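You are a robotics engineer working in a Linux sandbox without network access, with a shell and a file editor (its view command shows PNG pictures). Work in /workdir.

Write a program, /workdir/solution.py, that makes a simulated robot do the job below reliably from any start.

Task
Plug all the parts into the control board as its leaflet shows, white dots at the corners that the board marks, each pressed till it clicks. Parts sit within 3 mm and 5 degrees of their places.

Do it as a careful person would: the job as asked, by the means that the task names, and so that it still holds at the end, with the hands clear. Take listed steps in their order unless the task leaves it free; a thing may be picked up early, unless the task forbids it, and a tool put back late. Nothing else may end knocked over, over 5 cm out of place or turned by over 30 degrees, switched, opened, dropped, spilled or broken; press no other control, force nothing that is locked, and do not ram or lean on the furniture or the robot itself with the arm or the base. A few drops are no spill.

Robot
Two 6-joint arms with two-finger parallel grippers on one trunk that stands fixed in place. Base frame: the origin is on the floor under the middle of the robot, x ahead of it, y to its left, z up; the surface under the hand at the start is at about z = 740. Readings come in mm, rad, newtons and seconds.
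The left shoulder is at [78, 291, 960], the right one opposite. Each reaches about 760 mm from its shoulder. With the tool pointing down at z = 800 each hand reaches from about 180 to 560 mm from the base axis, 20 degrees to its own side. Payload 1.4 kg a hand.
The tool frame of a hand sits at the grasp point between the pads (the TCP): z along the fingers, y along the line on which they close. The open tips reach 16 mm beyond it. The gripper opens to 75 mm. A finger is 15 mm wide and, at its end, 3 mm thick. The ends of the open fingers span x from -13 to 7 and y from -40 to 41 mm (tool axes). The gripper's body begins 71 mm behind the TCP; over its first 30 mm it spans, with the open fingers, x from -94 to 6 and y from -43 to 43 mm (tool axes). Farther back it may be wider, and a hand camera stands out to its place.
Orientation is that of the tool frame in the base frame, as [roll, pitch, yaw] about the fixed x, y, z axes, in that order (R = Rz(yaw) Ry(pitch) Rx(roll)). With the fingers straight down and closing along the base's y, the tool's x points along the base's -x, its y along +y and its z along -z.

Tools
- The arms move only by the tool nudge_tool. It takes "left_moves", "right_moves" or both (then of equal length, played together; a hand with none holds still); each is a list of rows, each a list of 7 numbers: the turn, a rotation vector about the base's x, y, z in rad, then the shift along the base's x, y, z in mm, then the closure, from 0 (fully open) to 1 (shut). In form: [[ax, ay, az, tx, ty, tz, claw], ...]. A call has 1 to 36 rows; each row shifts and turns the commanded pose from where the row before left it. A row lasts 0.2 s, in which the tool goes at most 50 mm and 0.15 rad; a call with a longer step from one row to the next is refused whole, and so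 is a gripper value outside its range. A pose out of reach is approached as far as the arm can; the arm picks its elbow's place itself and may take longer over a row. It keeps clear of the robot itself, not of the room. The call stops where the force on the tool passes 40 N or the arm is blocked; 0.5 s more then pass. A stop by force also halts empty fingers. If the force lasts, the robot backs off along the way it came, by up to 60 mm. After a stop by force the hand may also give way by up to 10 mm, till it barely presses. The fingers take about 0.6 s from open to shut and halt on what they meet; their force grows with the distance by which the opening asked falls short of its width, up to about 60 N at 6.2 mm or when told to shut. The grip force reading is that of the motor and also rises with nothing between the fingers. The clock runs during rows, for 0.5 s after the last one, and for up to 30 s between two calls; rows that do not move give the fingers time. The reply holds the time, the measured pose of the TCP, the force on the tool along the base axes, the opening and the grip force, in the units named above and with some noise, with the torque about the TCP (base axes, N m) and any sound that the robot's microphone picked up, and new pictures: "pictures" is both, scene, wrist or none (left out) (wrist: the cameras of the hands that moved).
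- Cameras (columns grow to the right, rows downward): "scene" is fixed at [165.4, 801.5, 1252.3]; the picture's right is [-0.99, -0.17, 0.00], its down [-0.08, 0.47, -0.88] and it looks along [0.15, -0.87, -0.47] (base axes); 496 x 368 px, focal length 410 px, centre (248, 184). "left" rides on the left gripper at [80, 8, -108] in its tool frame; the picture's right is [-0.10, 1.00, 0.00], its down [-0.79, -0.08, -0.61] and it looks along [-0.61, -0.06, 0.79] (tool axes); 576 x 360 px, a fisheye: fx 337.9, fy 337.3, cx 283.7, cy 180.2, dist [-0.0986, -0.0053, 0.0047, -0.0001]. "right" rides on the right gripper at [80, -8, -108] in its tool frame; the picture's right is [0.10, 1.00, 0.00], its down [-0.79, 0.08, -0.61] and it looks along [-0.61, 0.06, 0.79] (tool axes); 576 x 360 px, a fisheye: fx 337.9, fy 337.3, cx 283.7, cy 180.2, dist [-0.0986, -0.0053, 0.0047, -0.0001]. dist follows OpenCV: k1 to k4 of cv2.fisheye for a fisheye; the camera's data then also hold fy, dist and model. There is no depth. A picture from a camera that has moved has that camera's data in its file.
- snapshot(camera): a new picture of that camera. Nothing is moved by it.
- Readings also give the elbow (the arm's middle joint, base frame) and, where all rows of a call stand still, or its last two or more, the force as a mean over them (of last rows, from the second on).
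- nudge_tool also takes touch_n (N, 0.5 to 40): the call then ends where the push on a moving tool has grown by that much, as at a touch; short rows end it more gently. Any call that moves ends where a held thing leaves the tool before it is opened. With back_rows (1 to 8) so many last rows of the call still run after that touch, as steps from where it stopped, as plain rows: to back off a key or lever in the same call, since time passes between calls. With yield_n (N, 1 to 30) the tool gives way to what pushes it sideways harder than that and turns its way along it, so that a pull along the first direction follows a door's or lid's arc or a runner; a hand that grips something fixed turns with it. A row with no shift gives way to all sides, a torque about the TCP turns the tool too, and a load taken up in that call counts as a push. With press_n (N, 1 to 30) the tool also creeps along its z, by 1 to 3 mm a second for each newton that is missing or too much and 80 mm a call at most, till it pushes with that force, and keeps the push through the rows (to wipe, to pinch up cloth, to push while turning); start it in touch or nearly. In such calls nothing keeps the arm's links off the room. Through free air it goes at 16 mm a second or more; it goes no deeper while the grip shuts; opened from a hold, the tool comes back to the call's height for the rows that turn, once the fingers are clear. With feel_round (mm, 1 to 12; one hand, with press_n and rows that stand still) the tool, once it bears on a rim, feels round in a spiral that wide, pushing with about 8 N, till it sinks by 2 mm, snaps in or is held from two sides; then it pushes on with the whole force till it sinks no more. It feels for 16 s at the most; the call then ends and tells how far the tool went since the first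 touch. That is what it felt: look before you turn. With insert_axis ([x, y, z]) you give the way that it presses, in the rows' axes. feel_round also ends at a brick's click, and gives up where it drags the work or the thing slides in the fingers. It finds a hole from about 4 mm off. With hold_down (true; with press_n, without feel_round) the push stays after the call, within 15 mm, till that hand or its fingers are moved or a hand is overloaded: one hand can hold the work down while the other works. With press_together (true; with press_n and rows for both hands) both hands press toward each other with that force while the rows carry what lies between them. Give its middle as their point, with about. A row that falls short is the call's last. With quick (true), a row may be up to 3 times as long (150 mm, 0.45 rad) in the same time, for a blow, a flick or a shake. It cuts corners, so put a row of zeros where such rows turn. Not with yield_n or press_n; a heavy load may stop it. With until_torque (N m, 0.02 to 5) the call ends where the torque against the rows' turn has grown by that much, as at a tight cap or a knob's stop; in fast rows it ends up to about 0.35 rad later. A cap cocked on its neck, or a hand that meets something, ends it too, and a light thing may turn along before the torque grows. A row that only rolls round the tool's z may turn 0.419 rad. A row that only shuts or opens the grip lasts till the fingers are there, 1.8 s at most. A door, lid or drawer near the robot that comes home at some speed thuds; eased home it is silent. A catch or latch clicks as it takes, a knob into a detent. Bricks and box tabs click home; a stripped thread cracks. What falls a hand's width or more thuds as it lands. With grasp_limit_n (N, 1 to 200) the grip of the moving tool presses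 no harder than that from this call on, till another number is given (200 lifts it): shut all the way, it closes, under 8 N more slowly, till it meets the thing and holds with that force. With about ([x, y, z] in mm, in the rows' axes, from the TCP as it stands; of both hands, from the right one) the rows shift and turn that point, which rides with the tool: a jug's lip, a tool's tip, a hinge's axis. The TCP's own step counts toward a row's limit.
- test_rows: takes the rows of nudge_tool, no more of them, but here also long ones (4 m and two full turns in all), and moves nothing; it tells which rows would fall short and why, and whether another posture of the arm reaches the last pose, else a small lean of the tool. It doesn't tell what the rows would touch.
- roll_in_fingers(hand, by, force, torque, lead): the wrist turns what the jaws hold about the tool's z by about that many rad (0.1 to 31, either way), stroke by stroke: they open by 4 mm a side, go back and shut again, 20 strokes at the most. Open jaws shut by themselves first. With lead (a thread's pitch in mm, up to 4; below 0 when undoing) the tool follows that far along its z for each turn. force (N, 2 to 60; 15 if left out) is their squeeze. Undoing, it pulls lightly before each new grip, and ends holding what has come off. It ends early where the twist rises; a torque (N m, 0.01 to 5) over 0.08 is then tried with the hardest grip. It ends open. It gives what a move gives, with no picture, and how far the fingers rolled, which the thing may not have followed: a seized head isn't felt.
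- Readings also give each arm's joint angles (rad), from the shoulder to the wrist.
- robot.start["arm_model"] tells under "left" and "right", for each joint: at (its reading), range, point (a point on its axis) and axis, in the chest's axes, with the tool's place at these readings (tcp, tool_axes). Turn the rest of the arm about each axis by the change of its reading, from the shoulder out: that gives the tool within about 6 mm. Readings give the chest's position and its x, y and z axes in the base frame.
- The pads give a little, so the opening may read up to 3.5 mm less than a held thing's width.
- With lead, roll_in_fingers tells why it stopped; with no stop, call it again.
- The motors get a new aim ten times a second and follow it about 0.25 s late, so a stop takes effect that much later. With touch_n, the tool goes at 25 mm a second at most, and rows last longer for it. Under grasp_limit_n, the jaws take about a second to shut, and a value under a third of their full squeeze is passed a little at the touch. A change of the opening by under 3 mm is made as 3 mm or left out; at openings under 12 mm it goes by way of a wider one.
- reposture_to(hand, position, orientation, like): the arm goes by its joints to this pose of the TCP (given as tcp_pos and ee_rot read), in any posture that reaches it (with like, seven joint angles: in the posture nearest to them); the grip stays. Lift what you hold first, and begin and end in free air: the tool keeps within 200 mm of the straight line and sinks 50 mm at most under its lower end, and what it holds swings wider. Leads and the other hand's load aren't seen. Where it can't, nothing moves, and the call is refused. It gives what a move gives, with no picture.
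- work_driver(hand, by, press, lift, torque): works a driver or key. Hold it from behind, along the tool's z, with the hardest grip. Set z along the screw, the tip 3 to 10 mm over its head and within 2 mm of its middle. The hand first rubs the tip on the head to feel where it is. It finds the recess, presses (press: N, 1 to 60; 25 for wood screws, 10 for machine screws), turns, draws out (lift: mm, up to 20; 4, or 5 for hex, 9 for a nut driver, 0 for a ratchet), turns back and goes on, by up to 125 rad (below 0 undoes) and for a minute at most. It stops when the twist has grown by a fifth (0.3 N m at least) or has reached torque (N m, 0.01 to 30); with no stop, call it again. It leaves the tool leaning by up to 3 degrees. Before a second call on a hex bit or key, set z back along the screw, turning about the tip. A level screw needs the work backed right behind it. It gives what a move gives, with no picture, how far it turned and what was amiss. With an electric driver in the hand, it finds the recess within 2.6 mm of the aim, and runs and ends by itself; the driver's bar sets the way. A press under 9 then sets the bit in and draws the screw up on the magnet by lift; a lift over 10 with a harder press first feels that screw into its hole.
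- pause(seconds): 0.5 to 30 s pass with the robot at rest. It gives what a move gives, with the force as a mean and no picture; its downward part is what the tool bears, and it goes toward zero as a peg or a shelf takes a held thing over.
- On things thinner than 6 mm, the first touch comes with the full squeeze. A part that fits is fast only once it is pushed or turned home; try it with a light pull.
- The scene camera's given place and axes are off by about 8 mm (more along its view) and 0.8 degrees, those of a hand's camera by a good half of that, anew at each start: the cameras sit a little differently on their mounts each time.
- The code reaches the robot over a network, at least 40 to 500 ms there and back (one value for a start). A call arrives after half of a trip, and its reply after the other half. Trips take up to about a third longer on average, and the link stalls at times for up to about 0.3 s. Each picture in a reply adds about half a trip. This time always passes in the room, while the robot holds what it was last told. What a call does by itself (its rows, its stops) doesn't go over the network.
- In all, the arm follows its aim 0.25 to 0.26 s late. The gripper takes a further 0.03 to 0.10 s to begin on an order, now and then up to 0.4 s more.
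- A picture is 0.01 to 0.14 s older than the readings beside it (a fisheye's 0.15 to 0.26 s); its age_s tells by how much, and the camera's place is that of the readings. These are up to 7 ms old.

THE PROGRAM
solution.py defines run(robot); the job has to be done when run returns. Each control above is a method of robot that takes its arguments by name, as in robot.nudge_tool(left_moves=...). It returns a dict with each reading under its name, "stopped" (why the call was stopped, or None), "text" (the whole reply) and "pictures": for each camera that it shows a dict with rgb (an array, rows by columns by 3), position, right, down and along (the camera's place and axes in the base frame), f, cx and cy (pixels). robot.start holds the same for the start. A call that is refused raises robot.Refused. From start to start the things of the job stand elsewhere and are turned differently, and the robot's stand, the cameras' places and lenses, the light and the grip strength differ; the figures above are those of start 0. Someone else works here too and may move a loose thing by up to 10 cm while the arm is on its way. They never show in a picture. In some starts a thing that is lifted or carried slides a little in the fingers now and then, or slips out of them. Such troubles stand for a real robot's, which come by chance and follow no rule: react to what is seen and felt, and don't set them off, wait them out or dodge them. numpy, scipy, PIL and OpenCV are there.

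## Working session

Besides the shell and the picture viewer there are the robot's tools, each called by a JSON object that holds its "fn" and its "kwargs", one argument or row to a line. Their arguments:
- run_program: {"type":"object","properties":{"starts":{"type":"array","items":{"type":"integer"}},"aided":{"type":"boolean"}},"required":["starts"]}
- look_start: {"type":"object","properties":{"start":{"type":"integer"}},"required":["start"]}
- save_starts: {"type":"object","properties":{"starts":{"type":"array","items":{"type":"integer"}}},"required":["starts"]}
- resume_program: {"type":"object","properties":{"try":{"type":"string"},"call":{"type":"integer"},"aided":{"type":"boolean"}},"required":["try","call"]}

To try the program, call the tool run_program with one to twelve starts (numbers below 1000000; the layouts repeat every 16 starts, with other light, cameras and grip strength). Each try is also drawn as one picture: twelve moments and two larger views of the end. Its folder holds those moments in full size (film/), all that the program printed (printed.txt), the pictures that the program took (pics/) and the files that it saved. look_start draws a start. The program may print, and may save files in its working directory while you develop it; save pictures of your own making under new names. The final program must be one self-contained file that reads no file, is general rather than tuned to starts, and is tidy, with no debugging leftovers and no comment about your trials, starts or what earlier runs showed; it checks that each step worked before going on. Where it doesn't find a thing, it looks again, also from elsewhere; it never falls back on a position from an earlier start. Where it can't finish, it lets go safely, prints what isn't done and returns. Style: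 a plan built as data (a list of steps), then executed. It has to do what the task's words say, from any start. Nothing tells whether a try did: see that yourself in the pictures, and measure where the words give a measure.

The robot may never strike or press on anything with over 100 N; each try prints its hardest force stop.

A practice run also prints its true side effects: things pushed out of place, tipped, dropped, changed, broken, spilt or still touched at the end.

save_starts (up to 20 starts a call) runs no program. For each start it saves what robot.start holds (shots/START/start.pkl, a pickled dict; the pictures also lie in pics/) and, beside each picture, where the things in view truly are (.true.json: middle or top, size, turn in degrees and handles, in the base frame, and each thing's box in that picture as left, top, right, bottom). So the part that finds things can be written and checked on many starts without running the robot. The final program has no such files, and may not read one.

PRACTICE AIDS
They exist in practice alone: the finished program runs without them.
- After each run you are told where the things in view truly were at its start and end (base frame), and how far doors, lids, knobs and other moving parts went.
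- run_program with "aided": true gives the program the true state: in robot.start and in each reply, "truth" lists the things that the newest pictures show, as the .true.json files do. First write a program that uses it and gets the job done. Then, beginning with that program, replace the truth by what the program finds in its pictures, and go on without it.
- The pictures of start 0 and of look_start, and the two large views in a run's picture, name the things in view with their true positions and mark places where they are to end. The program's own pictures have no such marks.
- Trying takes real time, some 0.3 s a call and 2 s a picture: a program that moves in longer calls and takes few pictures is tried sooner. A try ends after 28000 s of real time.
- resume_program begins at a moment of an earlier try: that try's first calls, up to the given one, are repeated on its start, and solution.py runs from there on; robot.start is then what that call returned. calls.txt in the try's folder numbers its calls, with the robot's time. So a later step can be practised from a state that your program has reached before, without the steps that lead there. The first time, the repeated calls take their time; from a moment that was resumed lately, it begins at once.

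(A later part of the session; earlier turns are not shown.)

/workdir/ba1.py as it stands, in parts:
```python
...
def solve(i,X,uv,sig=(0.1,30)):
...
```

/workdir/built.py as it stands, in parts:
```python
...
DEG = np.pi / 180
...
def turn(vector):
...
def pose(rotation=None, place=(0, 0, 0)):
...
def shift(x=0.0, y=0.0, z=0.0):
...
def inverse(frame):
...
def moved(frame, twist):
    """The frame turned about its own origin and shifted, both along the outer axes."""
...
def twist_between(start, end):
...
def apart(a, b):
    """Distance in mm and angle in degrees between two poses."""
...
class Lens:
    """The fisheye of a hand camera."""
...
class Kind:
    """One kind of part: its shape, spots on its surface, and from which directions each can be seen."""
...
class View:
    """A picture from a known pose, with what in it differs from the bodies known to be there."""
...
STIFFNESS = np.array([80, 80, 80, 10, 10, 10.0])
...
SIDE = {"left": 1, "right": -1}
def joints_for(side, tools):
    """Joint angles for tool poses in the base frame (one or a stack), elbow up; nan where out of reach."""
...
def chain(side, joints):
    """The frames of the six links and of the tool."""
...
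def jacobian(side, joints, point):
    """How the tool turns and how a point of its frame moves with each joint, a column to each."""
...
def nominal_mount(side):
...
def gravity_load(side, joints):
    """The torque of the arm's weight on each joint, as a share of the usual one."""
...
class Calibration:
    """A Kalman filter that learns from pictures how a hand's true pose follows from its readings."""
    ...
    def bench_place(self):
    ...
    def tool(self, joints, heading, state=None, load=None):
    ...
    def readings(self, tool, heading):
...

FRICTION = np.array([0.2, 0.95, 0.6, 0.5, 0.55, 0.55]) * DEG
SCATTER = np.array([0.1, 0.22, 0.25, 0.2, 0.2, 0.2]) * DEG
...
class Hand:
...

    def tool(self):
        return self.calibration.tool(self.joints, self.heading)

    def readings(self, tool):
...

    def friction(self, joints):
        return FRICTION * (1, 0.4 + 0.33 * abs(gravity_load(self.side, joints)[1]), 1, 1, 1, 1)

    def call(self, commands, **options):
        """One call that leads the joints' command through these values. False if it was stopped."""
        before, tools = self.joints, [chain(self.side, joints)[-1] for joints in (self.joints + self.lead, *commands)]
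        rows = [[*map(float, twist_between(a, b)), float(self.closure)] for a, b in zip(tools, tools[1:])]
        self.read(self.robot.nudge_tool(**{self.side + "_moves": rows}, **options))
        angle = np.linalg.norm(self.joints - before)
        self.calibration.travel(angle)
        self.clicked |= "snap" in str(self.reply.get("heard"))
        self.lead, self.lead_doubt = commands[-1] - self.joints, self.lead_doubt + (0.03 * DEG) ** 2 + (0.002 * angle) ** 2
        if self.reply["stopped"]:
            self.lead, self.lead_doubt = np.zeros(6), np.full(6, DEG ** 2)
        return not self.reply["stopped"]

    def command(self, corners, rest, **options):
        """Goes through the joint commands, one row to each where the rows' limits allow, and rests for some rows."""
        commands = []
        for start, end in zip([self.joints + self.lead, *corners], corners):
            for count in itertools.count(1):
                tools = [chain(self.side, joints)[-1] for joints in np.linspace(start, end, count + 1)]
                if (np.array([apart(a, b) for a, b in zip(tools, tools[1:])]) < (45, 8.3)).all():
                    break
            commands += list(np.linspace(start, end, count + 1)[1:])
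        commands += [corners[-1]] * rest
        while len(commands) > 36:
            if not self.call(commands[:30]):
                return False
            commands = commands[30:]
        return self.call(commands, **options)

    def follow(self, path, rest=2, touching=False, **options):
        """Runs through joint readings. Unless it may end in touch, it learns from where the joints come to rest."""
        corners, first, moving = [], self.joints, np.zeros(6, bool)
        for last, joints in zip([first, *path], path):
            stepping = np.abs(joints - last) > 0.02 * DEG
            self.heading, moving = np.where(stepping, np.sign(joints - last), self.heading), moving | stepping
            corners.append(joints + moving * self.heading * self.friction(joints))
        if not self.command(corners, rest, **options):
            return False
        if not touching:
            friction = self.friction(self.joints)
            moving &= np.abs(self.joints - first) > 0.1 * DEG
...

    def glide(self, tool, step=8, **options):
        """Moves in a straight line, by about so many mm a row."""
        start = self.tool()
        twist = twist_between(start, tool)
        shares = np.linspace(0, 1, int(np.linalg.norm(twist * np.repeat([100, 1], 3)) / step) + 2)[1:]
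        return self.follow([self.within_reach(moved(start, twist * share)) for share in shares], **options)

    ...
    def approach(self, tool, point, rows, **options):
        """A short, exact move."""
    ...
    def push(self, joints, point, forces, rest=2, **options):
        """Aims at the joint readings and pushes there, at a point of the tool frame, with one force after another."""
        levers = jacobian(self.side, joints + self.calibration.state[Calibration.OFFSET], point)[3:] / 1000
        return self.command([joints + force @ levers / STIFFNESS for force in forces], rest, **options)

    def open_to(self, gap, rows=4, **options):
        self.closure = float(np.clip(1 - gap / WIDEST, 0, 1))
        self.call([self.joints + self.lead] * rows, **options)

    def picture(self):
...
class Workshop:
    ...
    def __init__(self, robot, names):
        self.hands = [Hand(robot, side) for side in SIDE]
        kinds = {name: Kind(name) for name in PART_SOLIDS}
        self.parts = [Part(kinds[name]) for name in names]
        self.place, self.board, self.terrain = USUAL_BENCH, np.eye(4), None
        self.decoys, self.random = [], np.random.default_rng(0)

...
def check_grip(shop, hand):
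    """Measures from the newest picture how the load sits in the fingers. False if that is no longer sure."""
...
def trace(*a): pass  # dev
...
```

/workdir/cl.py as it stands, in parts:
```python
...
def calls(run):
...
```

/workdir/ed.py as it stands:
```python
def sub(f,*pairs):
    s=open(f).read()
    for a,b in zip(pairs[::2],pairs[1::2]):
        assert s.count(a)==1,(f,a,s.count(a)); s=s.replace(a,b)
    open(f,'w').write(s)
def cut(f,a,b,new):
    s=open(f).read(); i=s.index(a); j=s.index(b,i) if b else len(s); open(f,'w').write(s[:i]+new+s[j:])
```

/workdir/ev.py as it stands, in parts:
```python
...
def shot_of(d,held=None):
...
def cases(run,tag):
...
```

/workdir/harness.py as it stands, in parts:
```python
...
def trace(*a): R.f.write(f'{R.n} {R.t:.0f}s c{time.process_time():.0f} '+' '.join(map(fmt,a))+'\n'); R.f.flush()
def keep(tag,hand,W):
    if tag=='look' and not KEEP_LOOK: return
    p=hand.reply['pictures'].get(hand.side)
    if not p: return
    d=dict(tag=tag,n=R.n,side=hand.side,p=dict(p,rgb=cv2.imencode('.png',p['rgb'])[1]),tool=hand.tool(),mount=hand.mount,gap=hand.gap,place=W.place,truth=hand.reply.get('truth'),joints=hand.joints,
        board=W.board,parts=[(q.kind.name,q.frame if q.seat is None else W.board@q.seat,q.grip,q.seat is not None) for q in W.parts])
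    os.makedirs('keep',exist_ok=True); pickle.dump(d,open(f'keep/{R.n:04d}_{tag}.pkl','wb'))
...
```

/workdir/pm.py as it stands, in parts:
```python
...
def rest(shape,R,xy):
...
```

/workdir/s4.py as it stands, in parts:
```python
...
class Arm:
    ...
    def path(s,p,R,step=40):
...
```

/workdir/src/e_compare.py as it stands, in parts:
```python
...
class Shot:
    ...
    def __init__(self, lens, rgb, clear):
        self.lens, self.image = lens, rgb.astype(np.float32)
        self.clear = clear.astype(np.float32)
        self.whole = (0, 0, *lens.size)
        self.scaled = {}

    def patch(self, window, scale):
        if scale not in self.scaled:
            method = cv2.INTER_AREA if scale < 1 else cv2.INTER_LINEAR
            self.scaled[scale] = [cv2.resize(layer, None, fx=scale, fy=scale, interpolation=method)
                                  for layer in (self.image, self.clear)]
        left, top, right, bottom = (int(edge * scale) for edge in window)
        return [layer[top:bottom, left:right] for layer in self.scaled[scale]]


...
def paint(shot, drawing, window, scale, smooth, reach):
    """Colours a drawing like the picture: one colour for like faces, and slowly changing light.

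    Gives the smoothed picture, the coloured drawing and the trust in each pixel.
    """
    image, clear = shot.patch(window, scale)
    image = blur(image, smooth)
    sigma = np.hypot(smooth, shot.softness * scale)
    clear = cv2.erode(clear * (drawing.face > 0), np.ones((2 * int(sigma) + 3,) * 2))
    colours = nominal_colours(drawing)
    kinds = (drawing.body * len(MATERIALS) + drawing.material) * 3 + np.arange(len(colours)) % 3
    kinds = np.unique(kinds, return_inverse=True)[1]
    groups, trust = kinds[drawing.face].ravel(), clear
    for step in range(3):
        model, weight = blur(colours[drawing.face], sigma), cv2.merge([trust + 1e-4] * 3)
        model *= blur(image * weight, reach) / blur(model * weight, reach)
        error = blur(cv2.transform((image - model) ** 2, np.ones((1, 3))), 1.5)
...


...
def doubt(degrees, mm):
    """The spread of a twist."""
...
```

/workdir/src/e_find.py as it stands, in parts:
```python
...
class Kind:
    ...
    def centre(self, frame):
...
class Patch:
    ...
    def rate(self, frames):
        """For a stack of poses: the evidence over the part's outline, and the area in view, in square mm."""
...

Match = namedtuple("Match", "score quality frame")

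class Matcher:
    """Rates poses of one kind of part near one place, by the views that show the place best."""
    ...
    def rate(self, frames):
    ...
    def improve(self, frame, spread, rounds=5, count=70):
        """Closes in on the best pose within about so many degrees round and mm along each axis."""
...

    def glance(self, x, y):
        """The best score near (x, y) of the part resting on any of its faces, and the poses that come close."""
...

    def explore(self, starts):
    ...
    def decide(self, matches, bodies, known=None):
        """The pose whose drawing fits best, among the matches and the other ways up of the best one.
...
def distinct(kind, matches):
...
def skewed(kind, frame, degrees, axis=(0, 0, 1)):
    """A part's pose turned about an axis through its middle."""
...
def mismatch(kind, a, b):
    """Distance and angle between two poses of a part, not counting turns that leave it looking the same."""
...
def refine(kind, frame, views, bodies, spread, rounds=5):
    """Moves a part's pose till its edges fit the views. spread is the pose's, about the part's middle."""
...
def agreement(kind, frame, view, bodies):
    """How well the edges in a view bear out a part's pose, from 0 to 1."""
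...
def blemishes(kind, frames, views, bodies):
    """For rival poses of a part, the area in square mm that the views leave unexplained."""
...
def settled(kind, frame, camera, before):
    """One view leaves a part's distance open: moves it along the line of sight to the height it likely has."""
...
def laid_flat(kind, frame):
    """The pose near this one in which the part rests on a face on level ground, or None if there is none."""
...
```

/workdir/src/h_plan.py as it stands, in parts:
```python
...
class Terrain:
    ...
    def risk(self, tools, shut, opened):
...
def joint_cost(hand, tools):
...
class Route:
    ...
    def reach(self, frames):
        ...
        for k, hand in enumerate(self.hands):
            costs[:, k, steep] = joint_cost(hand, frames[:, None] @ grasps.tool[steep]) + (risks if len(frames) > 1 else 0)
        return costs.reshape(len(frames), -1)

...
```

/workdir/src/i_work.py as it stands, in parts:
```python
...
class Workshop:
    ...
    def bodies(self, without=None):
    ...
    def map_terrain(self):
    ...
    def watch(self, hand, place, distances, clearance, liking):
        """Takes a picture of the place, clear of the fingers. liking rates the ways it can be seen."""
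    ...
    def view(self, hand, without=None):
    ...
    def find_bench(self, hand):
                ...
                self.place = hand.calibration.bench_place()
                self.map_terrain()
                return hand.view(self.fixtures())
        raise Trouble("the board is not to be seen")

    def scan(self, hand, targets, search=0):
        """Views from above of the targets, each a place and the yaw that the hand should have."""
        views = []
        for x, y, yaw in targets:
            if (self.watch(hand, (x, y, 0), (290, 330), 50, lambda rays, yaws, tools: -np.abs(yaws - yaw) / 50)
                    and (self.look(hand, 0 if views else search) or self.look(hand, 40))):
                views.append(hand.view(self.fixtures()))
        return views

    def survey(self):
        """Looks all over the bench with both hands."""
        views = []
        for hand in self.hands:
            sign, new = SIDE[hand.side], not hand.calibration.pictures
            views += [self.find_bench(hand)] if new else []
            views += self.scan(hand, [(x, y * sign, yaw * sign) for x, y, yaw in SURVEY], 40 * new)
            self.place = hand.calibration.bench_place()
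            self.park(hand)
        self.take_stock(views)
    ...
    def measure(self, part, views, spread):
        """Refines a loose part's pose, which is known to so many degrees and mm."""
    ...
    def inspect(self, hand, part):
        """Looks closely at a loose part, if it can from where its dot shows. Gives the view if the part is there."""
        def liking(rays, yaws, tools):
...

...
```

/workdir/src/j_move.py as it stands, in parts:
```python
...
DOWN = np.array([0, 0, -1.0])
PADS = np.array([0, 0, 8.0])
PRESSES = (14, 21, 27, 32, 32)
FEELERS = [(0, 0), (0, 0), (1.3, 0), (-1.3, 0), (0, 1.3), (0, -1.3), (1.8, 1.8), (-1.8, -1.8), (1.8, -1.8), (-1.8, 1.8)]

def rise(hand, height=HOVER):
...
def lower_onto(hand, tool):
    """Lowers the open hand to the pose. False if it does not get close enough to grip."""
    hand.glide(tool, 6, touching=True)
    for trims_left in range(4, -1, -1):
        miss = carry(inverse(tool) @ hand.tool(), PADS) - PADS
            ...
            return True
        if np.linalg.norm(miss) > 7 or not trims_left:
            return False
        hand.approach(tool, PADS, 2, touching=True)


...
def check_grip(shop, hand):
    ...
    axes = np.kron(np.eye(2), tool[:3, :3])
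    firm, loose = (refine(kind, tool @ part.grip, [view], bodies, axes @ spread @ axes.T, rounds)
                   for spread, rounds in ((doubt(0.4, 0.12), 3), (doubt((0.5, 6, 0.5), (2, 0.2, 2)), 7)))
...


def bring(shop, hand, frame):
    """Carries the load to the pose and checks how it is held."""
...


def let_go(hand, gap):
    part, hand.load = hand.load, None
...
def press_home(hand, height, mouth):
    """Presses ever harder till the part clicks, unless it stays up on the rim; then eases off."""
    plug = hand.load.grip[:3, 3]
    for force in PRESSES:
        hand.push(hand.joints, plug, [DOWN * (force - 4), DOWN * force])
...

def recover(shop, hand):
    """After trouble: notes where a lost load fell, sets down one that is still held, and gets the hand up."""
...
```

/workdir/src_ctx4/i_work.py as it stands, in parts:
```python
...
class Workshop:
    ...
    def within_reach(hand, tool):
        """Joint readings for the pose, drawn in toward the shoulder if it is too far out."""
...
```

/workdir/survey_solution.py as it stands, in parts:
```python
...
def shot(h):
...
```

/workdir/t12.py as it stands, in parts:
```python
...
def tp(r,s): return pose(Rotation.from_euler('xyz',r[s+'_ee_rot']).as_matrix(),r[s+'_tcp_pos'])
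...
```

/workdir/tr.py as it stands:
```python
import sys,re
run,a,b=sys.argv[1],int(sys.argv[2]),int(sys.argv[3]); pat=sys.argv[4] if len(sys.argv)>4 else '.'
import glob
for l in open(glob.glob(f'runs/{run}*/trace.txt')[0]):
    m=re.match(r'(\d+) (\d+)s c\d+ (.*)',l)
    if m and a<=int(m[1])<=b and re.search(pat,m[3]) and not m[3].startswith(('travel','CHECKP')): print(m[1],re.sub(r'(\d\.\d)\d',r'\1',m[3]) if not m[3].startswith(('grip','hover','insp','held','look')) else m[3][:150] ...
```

```bash
cd /workdir; python3 - <<'E'
from ed import *
cut('src/g_hand.py','FRICTION = np.array([0.2, 0.95','    def tool(self):\n        return self.calibration.tool','''SCATTER = np.array([0.1, 0.16, 0.2, 0.18, 0.13, 0.14]) * DEG
JOINT_SETS = np.array(list(itertools.product((0, 1), repeat=6)))
USUAL_BENCH = np.array([480, 0, 748.0])


class Servo:
    """A Kalman filter that learns where an arm's command stands and by how much each joint trails it."""

    COMMAND, LOCAL = slice(0, 6), slice(6, 12)
    LOCAL_SPREAD = np.array([0.1, 0.13, 0.17, 0.17, 0.1, 0.12]) * DEG
    TERMS = np.array([  # mean and spread, in degrees, of: offset, sag under load, friction, friction under load
        ((0, 0, -0.3, -0.1, 0, 0), (0.1, 0.2, 0.25, 0.15, 0.1, 0.2)),
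        ((0, -0.13, 0.2, -0.15, -0.7, 0), (0, 0.12, 0.2, 0.12, 0.5, 0)),
        ((0.23, 0.32, 0.6, 0.48, 0.52, 0.52), (0.07, 0.15, 0.15, 0.1, 0.06, 0.07)),
        ((0, 0.44, 0.03, 0.25, 0.4, 0), (0, 0.08, 0.08, 0.08, 0.3, 0))]) * DEG

    def __init__(self, side, joints):
        self.side, self.state = side, np.r_[np.zeros(12), self.TERMS[:, 0].ravel()]
        self.spread = np.diag(np.r_[np.zeros(6), self.LOCAL_SPREAD, self.TERMS[:, 1].ravel()] ** 2)
        self.restart(joints, 0.2 * DEG)

    def slopes(self):
        """How the commanded joints change as the command turns about its own axes and shifts along the base's."""
        joints = joints_for(self.side, self.command)
        return np.linalg.solve(jacobian(self.side, joints, np.zeros(3)),
                               np.block([[self.command[:3, :3], np.zeros((3, 3))], [np.zeros((3, 3)), np.eye(3)]]))

    def restart(self, joints, spread):
        """The robot has set the command anew, to about these joints."""
        self.command = chain(self.side, joints)[-1]
        self.spread[self.COMMAND], self.spread[:, self.COMMAND] = 0, 0
        self.spread[self.COMMAND, self.COMMAND] = np.linalg.inv(self.slopes().T @ self.slopes()) * spread ** 2

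    def terms(self, joints, heading):
        load = gravity_load(self.side, joints)
        return np.hstack([np.diag(term * np.ones(6)) for term in (0, 1, 1, load, heading, heading * np.abs(load))])

    def lead(self, joints, heading=0):
        return self.terms(joints, heading) @ self.state

    def travel(self, angles):
        """What was learned about the friction at one place holds less the farther a joint has turned since."""
        kept = np.ones(len(self.state))
        kept[self.LOCAL] = np.exp(-np.abs(angles) / (4 * DEG))
        self.state *= kept
        self.spread *= np.outer(kept, kept)
        self.spread[self.LOCAL, self.LOCAL] += np.diag(self.LOCAL_SPREAD ** 2 * (1 - kept[self.LOCAL] ** 2))

    def learn(self, start, joints, heading):
        """Learns from joints that came to rest in free air. heading is 0 for those that were to stay at the start."""
        heading = np.where((heading == 0) & (np.abs(joints - start) > 0.15 * DEG), np.sign(joints - start), heading)
        slopes = self.terms(joints, heading)
        surprise = joints_for(self.side, self.command) - joints - slopes @ self.state
        stuck = np.abs(joints - start) < 0.1 * DEG
        used = (heading != 0) & ~(stuck & (surprise * heading < 0))
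        self.spread[self.LOCAL, self.LOCAL] += np.diag((used & stuck) * surprise ** 2)
        slopes[:, self.COMMAND] = -self.slopes()
        slopes, surprise = slopes[used], surprise[used]
        expected = slopes @ self.spread @ slopes.T + np.diag(SCATTER[used] ** 2)
        expected += np.diag(np.maximum(surprise ** 2 / 6 - expected.diagonal(), 0))
        gain = self.spread @ slopes.T @ np.linalg.inv(expected)
        self.state, self.spread = self.state + gain @ surprise, self.spread - gain @ expected @ gain.T
        self.command = shift(*self.state[3:6]) @ self.command @ pose(turn(self.state[:3]))
        self.state[self.COMMAND] = 0


class Hand:
    """One arm. Its command is kept ahead of the joints by what their friction swallows."""

    def __init__(self, robot, side):
        self.robot, self.side, self.other = robot, side, None
        self.lens = Lens(robot.start["pictures"][side])
        self.mount = nominal_mount(side)
        self.read(robot.start)
        self.calibration, self.servo, self.heading = Calibration(side, USUAL_BENCH), Servo(side, self.joints), np.zeros(6)
        self.closure, self.load, self.held_gap, self.parked, self.clicked = 0.0, None, 0.0, False, False

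    def read(self, reply):
        self.reply = reply
        self.joints = joints_for(self.side, pose(Rotation.from_euler("xyz", reply[self.side + "_ee_rot"]).as_matrix(),
                                                 reply[self.side + "_tcp_pos"]))
        self.gap = reply[self.side + "_finger_gap"]

''')
cut('src/g_hand.py','    def friction(self, joints):','    def glide(self','''    def call(self, commands, **options):
        """One call that leads the joints' command through these values. False if it was stopped."""
        before, tools = self.joints, [self.servo.command] + [chain(self.side, joints)[-1] for joints in commands]
        rows = [[*map(float, twist_between(a, b)), float(self.closure)] for a, b in zip(tools, tools[1:])]
        self.read(self.robot.nudge_tool(**{self.side + "_moves": rows}, **options))
        self.calibration.travel(np.linalg.norm(self.joints - before))
        self.servo.travel(self.joints - before)
        self.clicked |= "snap" in str(self.reply.get("heard"))
        self.servo.command = tools[-1]
        if self.reply["stopped"]:
            self.servo.restart(self.joints + np.clip((commands[-1] - self.joints) / 8, -0.6 * DEG, 0.6 * DEG), 0.6 * DEG)
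            self.other.read(self.reply)
            self.other.servo.restart(self.other.joints, 0.2 * DEG)
        return not self.reply["stopped"]

    def commanded(self):
        return joints_for(self.side, self.servo.command)

    def command(self, corners, rest, **options):
        """Goes through the joint commands, one row to each where the rows' limits allow, and rests for some rows."""
        commands = []
        for start, end in zip([self.commanded(), *corners], corners):
            for count in itertools.count(1):
                tools = [chain(self.side, joints)[-1] for joints in np.linspace(start, end, count + 1)]
                if (np.array([apart(a, b) for a, b in zip(tools, tools[1:])]) < (45, 8.3)).all():
                    break
            commands += list(np.linspace(start, end, count + 1)[1:])
        commands += [corners[-1]] * rest
        while len(commands) > 36:
            if not self.call(commands[:30]):
                return False
            commands = commands[30:]
        return self.call(commands, **options)

    def follow(self, path, rest=2, touching=False, **options):
        """Runs through joint readings. Unless it may end in touch, it learns from where the joints come to rest."""
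        corners, first, moving = [], self.joints, np.zeros(6, bool)
        for last, joints in zip([first, *path], path):
            stepping = np.abs(joints - last) > 0.02 * DEG
            self.heading, moving = np.where(stepping, np.sign(joints - last), self.heading), moving | stepping
            corners.append(joints + self.servo.lead(joints, moving * self.heading))
        if not self.command(corners, rest, **options):
            return False
        trace("miss", self.side[0], touching, rest, (self.joints - path[-1]) / DEG, (path[-1] - first) / DEG)  # dev
        if rest and not touching:
            self.servo.learn(first, self.joints, moving * self.heading)
        return True

''')
sub('src/g_hand.py',"self.command([joints + force @ levers / STIFFNESS for force in forces]","self.command([joints + self.servo.lead(joints) + force @ levers / STIFFNESS for force in forces]",
"self.call([self.joints + self.lead] * rows","self.call([self.commanded()] * rows")
sub('src/i_work.py',"        kinds = {name: Kind(name)","        self.hands[0].other, self.hands[1].other = self.hands[::-1]\n        kinds = {name: Kind(name)")
E
python3 dev.py; cat > t16.py <<'E'
from t12 import *
import built,sys
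np.set_printoptions(precision=2,suppress=True,linewidth=200)
DATA=[]
for run in('019_start1','019_start3'):
    tr=[l.split() for l in open(f'runs/{run}/trace.txt')]; hov={int(w[0])+1 for w in tr if len(w)>3 and w[3]=='hover'}; ab={int(w[0])+1 for w in tr if len(w)>3 and w[3]=='grip'}&{int(w[0])-k for w in tr if len(w)>3 and w[3]=='above' for k in (0,1,2)}
    DATA.append((calls(run),hov,ab))
def ev():
  E={'travel':[],'down':[],'first':[]}; Z=[]
  for L,hov,ab in DATA:
    S={s:Servo(s,joints_for(s,tp(L[0][2],s))) for s in SIDE}; Q={s:joints_for(s,tp(L[0][2],s)) for s in SIDE}; H={s:np.zeros(6) for s in SIDE}; fresh={s:0 for s in SIDE}
    for i,(n,k,r) in enumerate(L[1:],1):
        s='left' if 'left_moves' in k else 'right'; v=S[s]; Cs=[joints_for(s,v.command)]
        for row in k[s+'_moves']: v.command=moved(v.command,np.array(row[:6])); Cs.append(joints_for(s,v.command))
        q=joints_for(s,tp(r,s)); rest=0; mv=np.zeros(6,bool)
        for x in np.diff(Cs,axis=0):
            st=np.abs(x)>.03*DEG; H[s]=np.where(st,np.sign(x),H[s]); mv|=st; rest=rest+1 if np.abs(x).max()<1e-6 else 0
        v.travel(q-Q[s])
        if r['stopped']:
            for t in SIDE: S[t].restart(joints_for(t,tp(r,t))+(np.clip((Cs[-1]-q)/8,-.6*DEG,.6*DEG) if t==s else 0),(.6 if t==s else .2)*DEG); fresh[t]=1
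        elif (rest>=3 and 'pictures' in k and mv.any() and len(Cs)>9) or i in hov or i in ab:
            h=H[s]*mv; e=(Cs[-1]-q-v.lead(q,h)); ok=np.abs(q-Q[s])>.3*DEG
            tag='first' if fresh[s] else 'down' if i in hov or i in ab else 'travel'; fresh[s]=0
            E[tag].append(np.where(ok,e/DEG,np.nan))
            if tag=='down': Z.append(jacobian(s,q,np.zeros(3))[3:]@np.where(ok,e,0))
            v.learn(Q[s],q,h)
        Q[s]=q
  for t,e in E.items(): print(t,len(e),np.nanpercentile(np.abs(e),[68,95],axis=0).ravel(),np.nanmedian(e,0))
  print('down mm',np.percentile(np.abs(Z),[68,95],axis=0).ravel(),np.median(Z,0))
ev()
E
python3 t16.py
```

```text
travel 277 [0.17 0.28 0.43 0.39 0.18 0.2  0.4  0.62 1.01 0.8  0.32 0.47] [ 0.   -0.04 -0.04  0.12  0.03  0.02]
down 127 [0.19 0.26 0.36 0.34 0.18 0.21 0.29 0.57 0.97 0.73 0.36 0.42] [-0.    0.04  0.    0.02  0.01  0.03]
first 26 [0.27 0.33 0.65 0.6  0.21 0.26 0.41 0.96 1.7  1.86 0.58 0.71] [-0.04  0.15  0.1   0.07  0.15 -0.06]
down mm [1.2  0.9  1.33 2.56 2.17 3.83] [-0.12 -0.   -0.35]
```

```bash
cd /workdir; sed -n 61,75p src/c_model.py | cut -c1-160; grep -n "void" src/c_model.py src/d_render.py | cut -c1-200; python3 - <<'E'
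from ed import *
sub('src/e_compare.py','''        self.scaled = {}

    def patch(self, window, scale):
        if scale not in self.scaled:
            method = cv2.INTER_AREA if scale < 1 else cv2.INTER_LINEAR
            self.scaled[scale] = [cv2.resize(layer, None, fx=scale, fy=scale, interpolation=method)
                                  for layer in (self.image, self.clear)]
        left, top, right, bottom = (int(edge * scale) for edge in window)
        return [layer[top:bottom, left:right] for layer in self.scaled[scale]]
''','''
    def patch(self, window, scale):
        left, top, right, bottom = window
        return [cv2.resize(np.float32(layer[top:bottom, left:right]), None, fx=scale, fy=scale,
                           interpolation=cv2.INTER_AREA if scale < 1 else cv2.INTER_LINEAR)
                for layer in (self.image, self.clear)]
''','''    clear = cv2.erode(clear * (drawing.face > 0), np.ones((2 * int(sigma) + 3,) * 2))
''','''    clear = cv2.erode(clear * (drawing.face > 0) if window == shot.whole else clear, np.ones((2 * int(sigma) + 3,) * 2))
''','''    Gives the smoothed picture, the coloured drawing and the trust in each pixel.
''','''    Gives the smoothed picture, the coloured drawing and the trust in each pixel. What lies behind all
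    that is drawn counts as one more face in a small window, and is left out of a whole picture.
''')
sub('src/h_plan.py','''            costs[:, k, steep] = joint_cost(hand, frames[:, None] @ grasps.tool[steep]) + (risks if len(frames) > 1 else 0)
''','''            for first in range(0, len(frames), 12):
                costs[first:first + 12, k, steep] = (joint_cost(hand, frames[first:first + 12, None] @ grasps.tool[steep])
                                                     + (risks if len(frames) > 1 else 0))
''')
cut('src/i_work.py','''        self.map_terrain()
        if not self.watch(hand, part.centre(), (170''',None,'''        self.map_terrain()
        kind, views = part.kind, []
        while len(views) < 3 and self.watch(hand, part.centre(), (170, 200, 240, 290), 22, liking):
            views, before = [self.view(hand, part), *views], part.frame
            matcher = Matcher(kind, views[:2], part.centre())
            if not matcher.views:
                break
            matches = [matcher.improve(before, (3, 3, 6, 2.5, 2.5, 0.5), 3)]
            if matches[0].quality < 0.3:
                matches = distinct(kind, matches + matcher.explore(matcher.glance(*part.centre()[:2])[1]))
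            part.frame = settled(kind, matcher.decide(matches, self.bodies(part), before).frame, views[0].camera, before)
            self.measure(part, views[:2], (3, 1.5))
            colours, edges = self.rate(part, views[0])
            trace("inspect", kind.name, colours, edges, mismatch(kind, before, part.frame), laid_flat(kind, part.frame) is not None)  # dev
            keep("inspect", hand, self)  # dev
            if edges < 0.45 or colours < 0.12:
                part.frame = before
                break
            if mismatch(kind, before, part.frame)[1] < 25 or len(views) > 2:
                return views[0]
        return None
''')
sub('src/i_work.py','''Looks closely at a loose part, if it can from where its dot shows. Gives the view if the part is there."""''','''Looks closely at a loose part, if it can from where its dot shows, and again if it lies otherwise than thought.

        Gives the last view if the part is there.
        """''')
f='src/j_move.py'
sub(f,'''PRESSES = (14, 21, 27, 32, 32)
''','''PRESSES = ((14, 1.2), (21, 4), (27, 4), (32, 4), (32, 4))  # newtons, and how deep a part must be for more to follow
FLEX = 0.22
''','''    hand.glide(tool, 6, touching=True)
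''','''    hand.glide(tool, 6)
''','''        if np.linalg.norm(miss) > 7 or not trims_left:
            return False
        hand.approach(tool, PADS, 2, touching=True)
''','''        if np.linalg.norm(miss) > (10 if trims_left > 3 else 6) or not trims_left:
            return False
        hand.approach(tool, PADS, 2)
''')
cut(f,'''    firm, loose = (refine(kind, tool @ part.grip''','''def bring(''','''    free = doubt((0.5, 6, 0.5), (2, 0.2, 2))
    firm, loose = (refine(kind, tool @ part.grip, [view], bodies, axes @ spread @ axes.T, rounds)
                   for spread, rounds in ((doubt(0.4, 0.12), 3), (free, 7)))
    matcher = Matcher(kind, [view], kind.centre(firm))
    far = matcher.slide(firm, tool[:3, :3]) if matcher.views else loose
    frames = [firm, loose, refine(kind, far, [view], bodies, axes @ free @ axes.T, 7)]
    edges = [agreement(kind, frame, view, bodies) for frame in frames]
    frames.append(skewed(kind, firm, 180, firm[:3, 2]))
    flaws = blemishes(kind, frames, [view], bodies)
    best = max([0] + [k for k in (1, 2) if edges[k] > edges[0] + 0.08 and flaws[k] < flaws[0] - 6], key=edges.__getitem__)
    trace("grip", best, edges, flaws, hand.gap - hand.held_gap, *[(twist_between(inverse(tool) @ firm @ shift(*kind.middle), inverse(tool) @ frame @ shift(*kind.middle)) / np.repeat([DEG, 1], 3))[1::2] for frame in frames[1:3]])  # dev
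    keep("grip", hand, shop, frames)  # dev
    if flaws[3] < 0.8 * flaws[:3].min() - 15:
        part.grip, part.frame = inverse(tool) @ frames[3], part.frame @ inverse(firm) @ frames[3]
        return False
    part.grip = inverse(tool) @ frames[best]
    return edges[best] > 0.3


''')
cut(f,'''    for force in PRESSES:''','''def recover(''','''    for force, depth in PRESSES:
        loaded = hand.push(hand.joints, plug, [DOWN * (force - 4), DOWN * force])
        trace("pressed", force, height(), hand.clicked, hand.reply[hand.side + "_wrist_force"])  # dev
        if hand.clicked or height() + FLEX * force * loaded > mouth - depth:
            break
    hand.push(hand.joints, plug, [DOWN * loaded * force / 2, DOWN * 0])


def insert(shop, hand, seat, mouth):
    """Feels for the socket with the load and presses it home. False if the part is still loose in the hand."""
    part = hand.load

    def over(x=0.0, y=0.0, z=0.0):
        return shop.board @ shift(x, y, z) @ seat

    def tool(*place):
        return over(*place) @ inverse(part.grip)

    def height():
        return (hand.tool() @ part.grip)[2, 3] - seat[2, 3]

    def offset():  # dev
        return twist_between(over(), hand.tool() @ part.grip) / np.repeat([DEG, 1], 3)  # dev

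    hand.clicked, jams = False, 0
    for x, y in FEELERS:
        if not bring(shop, hand, over(x, y, mouth + 15)) or not can_hold(shop, hand, tool(0, 0, 2.5)):
            return False
        plug = part.grip[:3, 3]
        hand.glide(tool(x, y, mouth + 3), 4)
        for _ in range(3):
            if np.linalg.norm((hand.tool() @ part.grip - over(x, y))[:2, 3]) > 1.2:
                hand.approach(tool(x, y, mouth + 2.5), plug, 2)
        trace("above", (x, y), offset())  # dev
        hand.approach(tool(x, y, mouth - 6), plug, 4, touching=True)
        trace("entered", offset())  # dev
        hand.push(hand.within_reach(tool(x, y, min(height(), mouth - 3))), plug, [DOWN * 3, DOWN * 5], **PICTURES)
        trace("leaned", offset())  # dev
        keep("leaned", hand, shop)  # dev
        if height() < mouth - 0.7 and not hand.clicked:
            press_home(hand, height, mouth)
        trace("after", offset())  # dev
        if hand.clicked:
            return True
        jams += height() < mouth - 4
        rise(hand, 22)
        trace("pulled", offset())  # dev
        if jams > 1:
            break
    return False


''')
sub(f,'''def let_go(hand, gap):''','''def can_hold(shop, hand, tool):
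    """Whether the hand, with its fingers as they are, has room at the pose and reaches it."""
    gaps = np.array([hand.gap])
    return (shop.terrain.risk(tool[None], gaps, gaps) + joint_cost(hand, tool[None]))[0] < np.inf


def let_go(hand, gap):''','''FLEX = 0.22
''','''FLEX = 0.22
PICTURES = dict(pictures="wrist")  # dev
''')
sub('src/e_find.py','''    def glance(self, x, y):''','''    def slide(self, frame, axes):
        """The best pose to which a part can have slid between fingers that close along the second of the axes."""
        for spread in (1, 0.4):
            steps = self.random.uniform(-1, 1, (400, 3)) * (25 * DEG, 8, 5) * spread
            twists = np.c_[steps[:, :1] * axes[:, 1], steps[:, 1:] @ ACROSS_AND_ALONG_SIGHT @ axes.T]
            frames = np.array([moved(frame @ shift(*self.kind.middle), twist) for twist in twists]) @ shift(*-self.kind.middle)
            frame = frames[self.rate(frames)[0].argmax()]
        return frame

    def glance(self, x, y):''','''Match = namedtuple(''','''ACROSS_AND_ALONG_SIGHT = np.array([(0.8, 0, 0.6), (-0.6, 0, 0.8)])
Match = namedtuple(''')
sub('harness.py','def keep(tag,hand,W):','def keep(tag,hand,W,extra=None):',"d=dict(tag=tag,","d=dict(extra=extra,cal=hand.calibration.bench_place(),tag=tag,")
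E
cat src/z_dev.py; python3 dev.py; python3 - <<'E'
import pickle,glob
for f in glob.glob('/workdir/runs/0*/keep/*.pkl'):
    d=pickle.load(open(f,'rb'))
    if d.get('truth'): print(f,str(d['truth'])[:700]); break
E
```

```text
Seat = namedtuple("Seat", "frame mouth")
SEATS = {label: Seat(shift(s.x, s.y, BOARD_TOP), RIM) for label, s in SOCKETS.items()}
SEATS["shaft"] = Seat(shift(*SHAFT, BOARD_TOP + 11.5), 10.5)


# ---------------------------------------------------------------- the parts
# A part's frame has its origin under the middle of its plug, and the bench's axes once it is plugged in.

def dot(x, y, height):
    return cylinder("white", x, y, 4.2, height, height + 0.3)


def fuse(colour):
    return [box("metal", 0, 0, 3.5, 25.4, 0, 10.7), box(colour, 0, 0, 3.7, 7.6, 0.8, 10.7),
            box(colour, 0, 0, 8.9, 29, 10.7, 30), box("metal", 0, 0, 4.6, 7, 30, 30.05)]
src/c_model.py:3:PALETTE = dict(void=(120, 120, 120), table=(200, 188, 172), cutting=(61, 95, 76), mat=(82, 110, 145),
src/d_render.py:75:    Gives each pixel's face and depth, and each face's body, material and slope. Face 0 is the void.
def trace(*a): pass  # dev
def keep(*a): pass  # dev
def checkpoint(*a): pass  # dev
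/workdir/runs/013_start4/keep/0358_hover.pkl [{'name': 'processor module', 'centre': [421.0, 44.0, 775.0], 'size': [45.0, 19.0, 19.0], 'yaw': -90.0, 'tilt': 0, 'foot_top_z': [766.0, 785.0]}, {'name': 'regulator module', 'centre': [469.0, 24.0, 775.0], 'size': [16.0, 22.0, 19.0], 'yaw': -89.0, 'tilt': 0, 'foot_top_z': [765.0, 784.0]}, {'name': 'receiver module', 'centre': [469.0, -10.0, 777.0], 'size': [20.0, 30.0, 20.0], 'yaw': -90.0, 'tilt': 0, 'foot_top_z': [767.0, 787.0]}, {'name': 'motor driver', 'centre': [469.0, 96.0, 777.0], 'size': [23.0, 17.0, 22.0], 'yaw': -90.0, 'tilt': 0, 'foot_top_z': [766.0, 788.0]}, {'name': 'motor driver', 'centre': [469.0, 60.0, 777.0], 'size': [23.0, 17.0, 22.0], 'yaw': -90.0, 'tilt': 0, 'foot_top_z':
```

```bash
cd /workdir; cat > t17.py <<'E'
from ev import *
import built,sys,time
np.set_printoptions(precision=2,suppress=True,linewidth=200)
def fm(x): return np.round(np.array(x,float),2) if isinstance(x,(list,np.ndarray)) else x
run=sys.argv[1]; want=set(map(int,sys.argv[2:]))
for n,kind,frame,bodies,d in cases(run,'grip'):
    if want and n not in want: continue
    v=View(shot_of(d),d['cam'],bodies); part=NS(kind=kind,grip=inverse(d['tool'])@(d['extra'][0] if d.get('extra') else frame),frame=frame)
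    hand=NS(gap=0,held_gap=0,load=part,tool=lambda:d['tool']); shop=NS(view=lambda h:v,bodies=lambda:bodies)
    built.trace=lambda *a:print(n,kind.name[:8],*map(fm,a[1:])); t=time.time()
    check_grip(shop,hand)
print(time.time()-t)
E
python3 t17.py 019_start1 26 36 48 371 403 411 425 513 611 621 670 726
```

```text
26 processo 0 [0.79 0.81 0.81] [417.12 397.64 397.66 528.07] 0 [-0.45  2.34 -3.6 ] [-0.14  2.76 -4.16]
36 processo 0 [0.8  0.82 0.82] [329.44 313.49 313.2  431.21] 0 [ 3.21  2.8  -3.9 ] [ 3.93  3.45 -4.76]
371 grey ter 0 [0.85 0.91 0.36] [104.21 109.73 177.57 186.26] 0 [ 6.75  1.34 -2.54] [ -1.09   4.3  -11.47]
403 grey ter 0 [0.92 0.8  0.67] [521.69 516.41 439.92 521.23] 0 [16.25  0.46  2.77] [-22.99   1.74  -8.25]
621 green te 0 [0.47 0.64 0.57] [229.18 235.27 229.92 257.85] 0 [ 8.96  2.51 -0.9 ] [21.33  0.73  1.73]
1.0041534900665283
```

```bash
cd /workdir
(while sleep 60; do free -m | awk 'NR==2{printf "%s ", $3}'; done > /tmp/mem.log &) 
```

```text
(no output)
```

{"fn": "run_program", "kwargs": {
  "starts": [17,18,21,23,24],
  "aided": true
}}

```text
start 17: the program ran to its end; ended at 1836 s after 623 calls; force stops 0; side effects: none; picture: runs/020_start17/film.png
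truly, at the start (base frame, mm): processor module middle [325.0, 148.0, 758.0], turned -148.0 degrees; regulator module middle [412.0, 246.0, 757.0], turned 29.0 degrees; receiver module middle [649.0, 345.0, 750.0], turned 173.0 degrees; motor driver middle [513.0, 365.0, 756.0], turned 13.0 degrees; motor driver middle [344.0, 63.0, 756.0], turned -57.0 degrees; plug-in relay middle [402.0, 305.0, 756.0], turned -70.0 degrees; plug-in relay middle [590.0, 103.0, 756.0], turned 101.0 degrees; green blade fuse middle [304.0, -174.0, 752.0], turned -46.0 degrees; orange blade fuse middle [294.0, 77.0, 752.0], turned -26.0 degrees; red blade fuse middle [356.0, -42.0, 752.0], turned 51.0 degrees; two-way terminal block middle [610.0, -214.0, 755.0], turned -38.0 degrees; two-way terminal block middle [344.0, -127.0, 755.0], turned 78.0 degrees; three-way terminal block middle [551.0, -195.0, 755.0], turned -52.0 degrees; four-way terminal block middle [571.0, 24.0, 755.0], turned -69.0 degrees; speed knob middle [538.0, 303.0, 756.0], turned -39.0 degrees; control board middle [465.0, 80.0, 768.0], turned -90.0 degrees
truly, at the end (base frame, mm): processor module middle [418.0, 44.0, 775.0], turned -91.0 degrees; regulator module middle [466.0, 24.0, 775.0], turned -89.0 degrees; receiver module middle [466.0, -10.0, 776.0], turned -92.0 degrees; motor driver middle [466.0, 60.0, 777.0], turned -91.0 degrees; motor driver middle [467.0, 96.0, 777.0], turned -90.0 degrees; plug-in relay middle [468.0, 168.0, 781.0], turned 90.0 degrees; plug-in relay middle [467.0, 132.0, 781.0], turned 88.0 degrees; green blade fuse middle [420.0, 168.0, 780.0], turned 89.0 degrees; orange blade fuse middle [419.0, 130.0, 780.0], turned 88.0 degrees; red blade fuse middle [419.0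, 92.0, 780.0], turned 90.0 degrees; two-way terminal block middle [512.0, 125.0, 777.0], turned -92.0 degrees; two-way terminal block middle [512.0, 167.0, 777.0], turned -91.0 degrees; three-way terminal block middle [511.0, 71.0, 777.0], turned -91.0 degrees; four-way terminal block middle [510.0, 9.0, 777.0], turned -91.0 degrees; speed knob middle [418.0, -8.0, 786.0], turned -50.0 degrees; flux jar middle [345.0, 465.0, 765.0], turned -90.0 degrees
failed [] cpu 249 MB 437

start 18: the program ran to its end; ended at 2426 s after 671 calls; force stops 0; side effects: none; picture: runs/020_start18/film.png
truly, at the start (base frame, mm): processor module middle [597.0, 254.0, 749.0], turned -103.0 degrees; regulator module middle [360.0, 219.0, 757.0], turned -177.0 degrees; receiver module middle [290.0, 100.0, 758.0], turned -33.0 degrees; motor driver middle [540.0, 258.0, 756.0], turned 52.0 degrees; motor driver middle [554.0, 126.0, 756.0], turned -60.0 degrees; plug-in relay middle [226.0, 272.0, 752.0], turned 173.0 degrees; plug-in relay middle [530.0, 24.0, 756.0], turned 55.0 degrees; green blade fuse middle [526.0, -77.0, 752.0], turned -122.0 degrees; orange blade fuse middle [239.0, -173.0, 752.0], turned -79.0 degrees; red blade fuse middle [239.0, -87.0, 752.0], turned -176.0 degrees; two-way terminal block middle [341.0, -237.0, 755.0], turned 124.0 degrees; two-way terminal block middle [496.0, -266.0, 755.0], turned 154.0 degrees; three-way terminal block middle [395.0, -250.0, 755.0], turned 46.0 degrees; four-way terminal block middle [440.0, -219.0, 755.0], turned 2.0 degrees; speed knob middle [261.0, 8.0, 756.0], turned 149.0 degrees; control board middle [415.0, -20.0, 768.0], turned -90.0 degrees
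truly, at the end (base frame, mm): processor module middle [382.0, -58.0, 775.0], turned -94.0 degrees; regulator module middle [428.0, -82.0, 775.0], turned -94.0 degrees; receiver module middle [426.0, -116.0, 776.0], turned -95.0 degrees; motor driver middle [434.0, -10.0, 777.0], turned -95.0 degrees; motor driver middle [431.0, -46.0, 777.0], turned -95.0 degrees; plug-in relay middle [437.0, 26.0, 781.0], turned 84.0 degrees; plug-in relay middle [440.0, 61.0, 781.0], turned 86.0 degrees; green blade fuse middle [392.0, 65.0, 781.0], turned 86.0 degrees; orange blade fuse middle [391.0, 25.0, 783.0], turned 85.0 degrees; red blade fuse middle [386.0, -10.0, 781.0], turned 85.0 degrees; two-way terminal block middle [484.0, 58.0, 777.0], turned -95.0 degrees; two-way terminal block middle [481.0, 16.0, 777.0], turned -95.0 degrees; three-way terminal block middle [477.0, -38.0, 777.0], turned -94.0 degrees; four-way terminal block middle [472.0, -100.0, 777.0], turned -95.0 degrees; speed knob middle [378.0, -110.0, 786.0], turned 128.0 degrees; dusting brush middle [290.0, 465.0, 783.0], turned -90.0 degrees
failed [] cpu 423 MB 433

start 21: the program ran to its end; ended at 2085 s after 744 calls; force stops 1, the hardest at 40 N; side effects: drive fuse2 is still touched; picture: runs/020_start21/film.png
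truly, at the start (base frame, mm): processor module middle [514.0, 83.0, 758.0], turned 104.0 degrees; regulator module middle [418.0, 86.0, 757.0], turned -126.0 degrees; receiver module middle [250.0, 187.0, 758.0], turned 109.0 degrees; motor driver middle [363.0, 146.0, 756.0], turned -22.0 degrees; motor driver middle [297.0, 3.0, 756.0], turned -99.0 degrees; plug-in relay middle [549.0, 226.0, 756.0], turned 89.0 degrees; plug-in relay middle [266.0, -77.0, 756.0], turned 140.0 degrees; green blade fuse middle [238.0, -116.0, 752.0], turned 13.0 degrees; orange blade fuse middle [451.0, -208.0, 752.0], turned -106.0 degrees; red blade fuse middle [267.0, 69.0, 752.0], turned -78.0 degrees; two-way terminal block middle [407.0, -281.0, 755.0], turned -57.0 degrees; two-way terminal block middle [547.0, -256.0, 755.0], turned -16.0 degrees; three-way terminal block middle [354.0, -314.0, 755.0], turned -74.0 degrees; four-way terminal block middle [506.0, -312.0, 755.0], turned -48.0 degrees; speed knob middle [439.0, 223.0, 756.0], turned -22.0 degrees; dusting brush middle [290.0, 415.0, 783.0], turned -90.0 degrees
truly, at the end (base frame, mm): processor module middle [388.0, -87.0, 775.0], turned -101.0 degrees; regulator module middle [431.0, -116.0, 775.0], turned -102.0 degrees; receiver module middle [425.0, -149.0, 776.0], turned -101.0 degrees; motor driver middle [438.0, -80.0, 777.0], turned -101.0 degrees; motor driver middle [444.0, -45.0, 777.0], turned -101.0 degrees; plug-in relay middle [451.0, -10.0, 781.0], turned 79.0 degrees; plug-in relay middle [459.0, 25.0, 782.0], turned 79.0 degrees; green blade fuse middle [238.0, -116.0, 752.0], turned 13.0 degrees; orange blade fuse middle [580.0, 215.0, 1035.0], turned 102.0 degrees; red blade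 fuse middle [395.0, -42.0, 782.0], turned 80.0 degrees; two-way terminal block middle [502.0, 17.0, 777.0], turned -102.0 degrees; two-way terminal block middle [494.0, -24.0, 777.0], turned -102.0 degrees; three-way terminal block middle [484.0, -77.0, 777.0], turned -101.0 degrees; four-way terminal block middle [472.0, -138.0, 777.0], turned -101.0 degrees; speed knob middle [439.0, 223.0, 756.0], turned -22.0 degrees; dusting brush middle [290.0, 415.0, 783.0], turned -90.0 degrees
/workdir/built.py:294: RuntimeWarning: invalid value encountered in cast
  low, high = (np.clip(edge, 0, face.shape[::-1]).astype(int) for edge in (low - pad, high + pad + 1))
  r = _umath_linalg.det(a, signature=signature)
crash at 12

start 23: the program ran to its end; ended at 1637 s after 533 calls; force stops 0; side effects: none; picture: runs/020_start23/film.png
truly, at the start (base frame, mm): processor module middle [380.0, 286.0, 758.0], turned -47.0 degrees; regulator module middle [663.0, 347.0, 749.0], turned 174.0 degrees; receiver module middle [659.0, 175.0, 758.0], turned 39.0 degrees; motor driver middle [654.0, 234.0, 756.0], turned -103.0 degrees; motor driver middle [386.0, 74.0, 756.0], turned -41.0 degrees; plug-in relay middle [453.0, 239.0, 756.0], turned 6.0 degrees; plug-in relay middle [533.0, 176.0, 756.0], turned -170.0 degrees; green blade fuse middle [649.0, 61.0, 752.0], turned -115.0 degrees; orange blade fuse middle [399.0, -54.0, 752.0], turned 63.0 degrees; red blade fuse middle [384.0, 145.0, 752.0], turned 94.0 degrees; two-way terminal block middle [628.0, -265.0, 755.0], turned -146.0 degrees; two-way terminal block middle [368.0, -259.0, 755.0], turned -44.0 degrees; three-way terminal block middle [476.0, -178.0, 755.0], turned 20.0 degrees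; four-way terminal block middle [358.0, -108.0, 755.0], turned -78.0 degrees; speed knob middle [459.0, 281.0, 756.0], turned -173.0 degrees; flux jar middle [395.0, 415.0, 765.0], turned -90.0 degrees
truly, at the end (base frame, mm): processor module middle [471.0, -6.0, 775.0], turned -90.0 degrees; regulator module middle [519.0, -26.0, 775.0], turned -91.0 degrees; receiver module middle [519.0, -60.0, 776.0], turned -90.0 degrees; motor driver middle [518.0, 46.0, 777.0], turned -90.0 degrees; motor driver middle [519.0, 10.0, 777.0], turned -90.0 degrees; plug-in relay middle [518.0, 118.0, 781.0], turned 89.0 degrees; plug-in relay middle [518.0, 82.0, 781.0], turned 90.0 degrees; green blade fuse middle [470.0, 118.0, 780.0], turned 89.0 degrees; orange blade fuse middle [470.0, 80.0, 781.0], turned 90.0 degrees; red blade fuse middle [471.0, 42.0, 780.0], turned 90.0 degrees; two-way terminal block middle [563.0, 76.0, 777.0], turned -91.0 degrees; two-way terminal block middle [563.0, 119.0, 777.0], turned -90.0 degrees; three-way terminal block middle [563.0, 23.0, 777.0], turned -90.0 degrees; four-way terminal block middle [563.0, -39.0, 777.0], turned -90.0 degrees; speed knob middle [471.0, -58.0, 786.0], turned 133.0 degrees; flux jar middle [395.0, 415.0, 765.0], turned -90.0 degrees
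failed [] cpu 226 MB 440

start 24: the program ran to its end; ended at 1709 s after 536 calls; force stops 0; side effects: none; picture: runs/020_start24/film.png
truly, at the start (base frame, mm): processor module middle [577.0, 239.0, 758.0], turned 165.0 degrees; regulator module middle [611.0, -28.0, 757.0], turned -122.0 degrees; receiver module middle [305.0, 139.0, 758.0], turned -42.0 degrees; motor driver middle [327.0, 75.0, 756.0], turned 165.0 degrees; motor driver middle [343.0, 314.0, 756.0], turned 165.0 degrees; plug-in relay middle [485.0, 273.0, 756.0], turned -32.0 degrees; plug-in relay middle [425.0, -56.0, 756.0], turned -102.0 degrees; green blade fuse middle [310.0, -153.0, 752.0], turned -14.0 degrees; orange blade fuse middle [347.0, -17.0, 752.0], turned -177.0 degrees; red blade fuse middle [290.0, 24.0, 752.0], turned 41.0 degrees; two-way terminal block middle [599.0, -126.0, 755.0], turned -85.0 degrees; two-way terminal block middle [573.0, -210.0, 755.0], turned 33.0 degrees; three-way terminal block middle [475.0, 222.0, 755.0], turned -154.0 degrees; four-way terminal block middle [293.0, -32.0, 755.0], turned -112.0 degrees; speed knob middle [298.0, 334.0, 756.0], turned -25.0 degrees; folded club t-shirt middle [430.0, -368.0, 771.0], turned -89.0 degrees
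truly, at the end (base frame, mm): processor module middle [420.0, 44.0, 775.0], turned -90.0 degrees; regulator module middle [468.0, 25.0, 775.0], turned -89.0 degrees; receiver module middle [468.0, -9.0, 776.0], turned -90.0 degrees; motor driver middle [468.0, 61.0, 777.0], turned -89.0 degrees; motor driver middle [467.0, 97.0, 777.0], turned -89.0 degrees; plug-in relay middle [467.0, 169.0, 781.0], turned 90.0 degrees; plug-in relay middle [467.0, 133.0, 781.0], turned 90.0 degrees; green blade fuse middle [419.0, 168.0, 780.0], turned 90.0 degrees; orange blade fuse middle [419.0, 130.0, 780.0], turned 90.0 degrees; red blade fuse middle [420.0, 92.0, 780.0], turned 91.0 degrees; two-way terminal block middle [512.0, 127.0, 777.0], turned -90.0 degrees; two-way terminal block middle [511.0, 169.0, 777.0], turned -90.0 degrees; three-way terminal block middle [512.0, 73.0, 777.0], turned -90.0 degrees; four-way terminal block middle [513.0, 11.0, 777.0], turned -89.0 degrees; speed knob middle [420.0, -8.0, 786.0], turned -18.0 degrees; flux jar middle [345.0, 465.0, 765.0], turned -90.0 degrees
failed [] cpu 248 MB 437
```

```bash
cd /workdir; cat /tmp/mem.log | tr ' ' '\n' | sort -n | tail -1
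for s in 17 18 21 23 24; do echo == $s $(grep -E "TROUBLE|SEARCH" runs/020_start$s/trace.txt | awk '{printf "%s:%s ", $1, ($4=="SEARCH"?"S":$7=="did"||$6=="did"?$9:$7)}'); done; for s in 18 21; do echo $s; grep " look " runs/020_start$s/trace.txt | tr -d '[]' | awk '{d=($9-a)^2*4+($10-b)^2+($11-c)^2; if (d>4) printf "%s(%.2f):%.1f,%.0f,%.0f ", $1,$6,$9,$10,$11; a=$9;b=$10;c=$11} END{print ""}'; done; grep -A14 CRASH runs/020_start21/trace.txt | grep -v '\^\|~' | cut -c1-130 | tail -9
```

```text
2108
== 17 39:grip 303:click
== 18 21:S 82:grip 127:grip 132:get 139:grip 144:get 175:get 179:get 239:get 243:get 259:get 263:get 267:get 272:get 302:S 551:click 557:S 563:get 568:get 571:is 574:S 592:is 596:is 600:is 602:S
== 21 24:get 78:S 363:S 462:click 470:get 474:get 478:get 509:get 513:get 518:get 522:get 527:get 532:get 649:click 742:click
== 23 57:grip 60:S 355:click
== 24 153:S 202:get 392:click
18
135(0.81):-0.2,1,1 375(0.89):0.0,-0,1 412(0.90):0.0,0,1 447(0.89):-0.1,0,1 535(0.69):-0.2,1,-2 557(0.65):-1.0,6,-4 558(0.69):-1.8,9,-4 559(0.71):-3.2,12,-5 560(0.75):-4.2,14,-5 
21
651(0.65):-0.0,2,2 659(0.69):-0.5,5,6 
During handling of the above exception, another exception occurred:

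Traceback (most recent call last):
  File "/workdir/harness.py", line 62, in finish
    try: ok=plug(W,k,s)
  File "/workdir/built.py", line 2062, in plug
    return persist(advance, lambda: any(part.seat is not None for part in parts), 16)
  File "/workdir/built.py", line 2037, in persist
    action()
```

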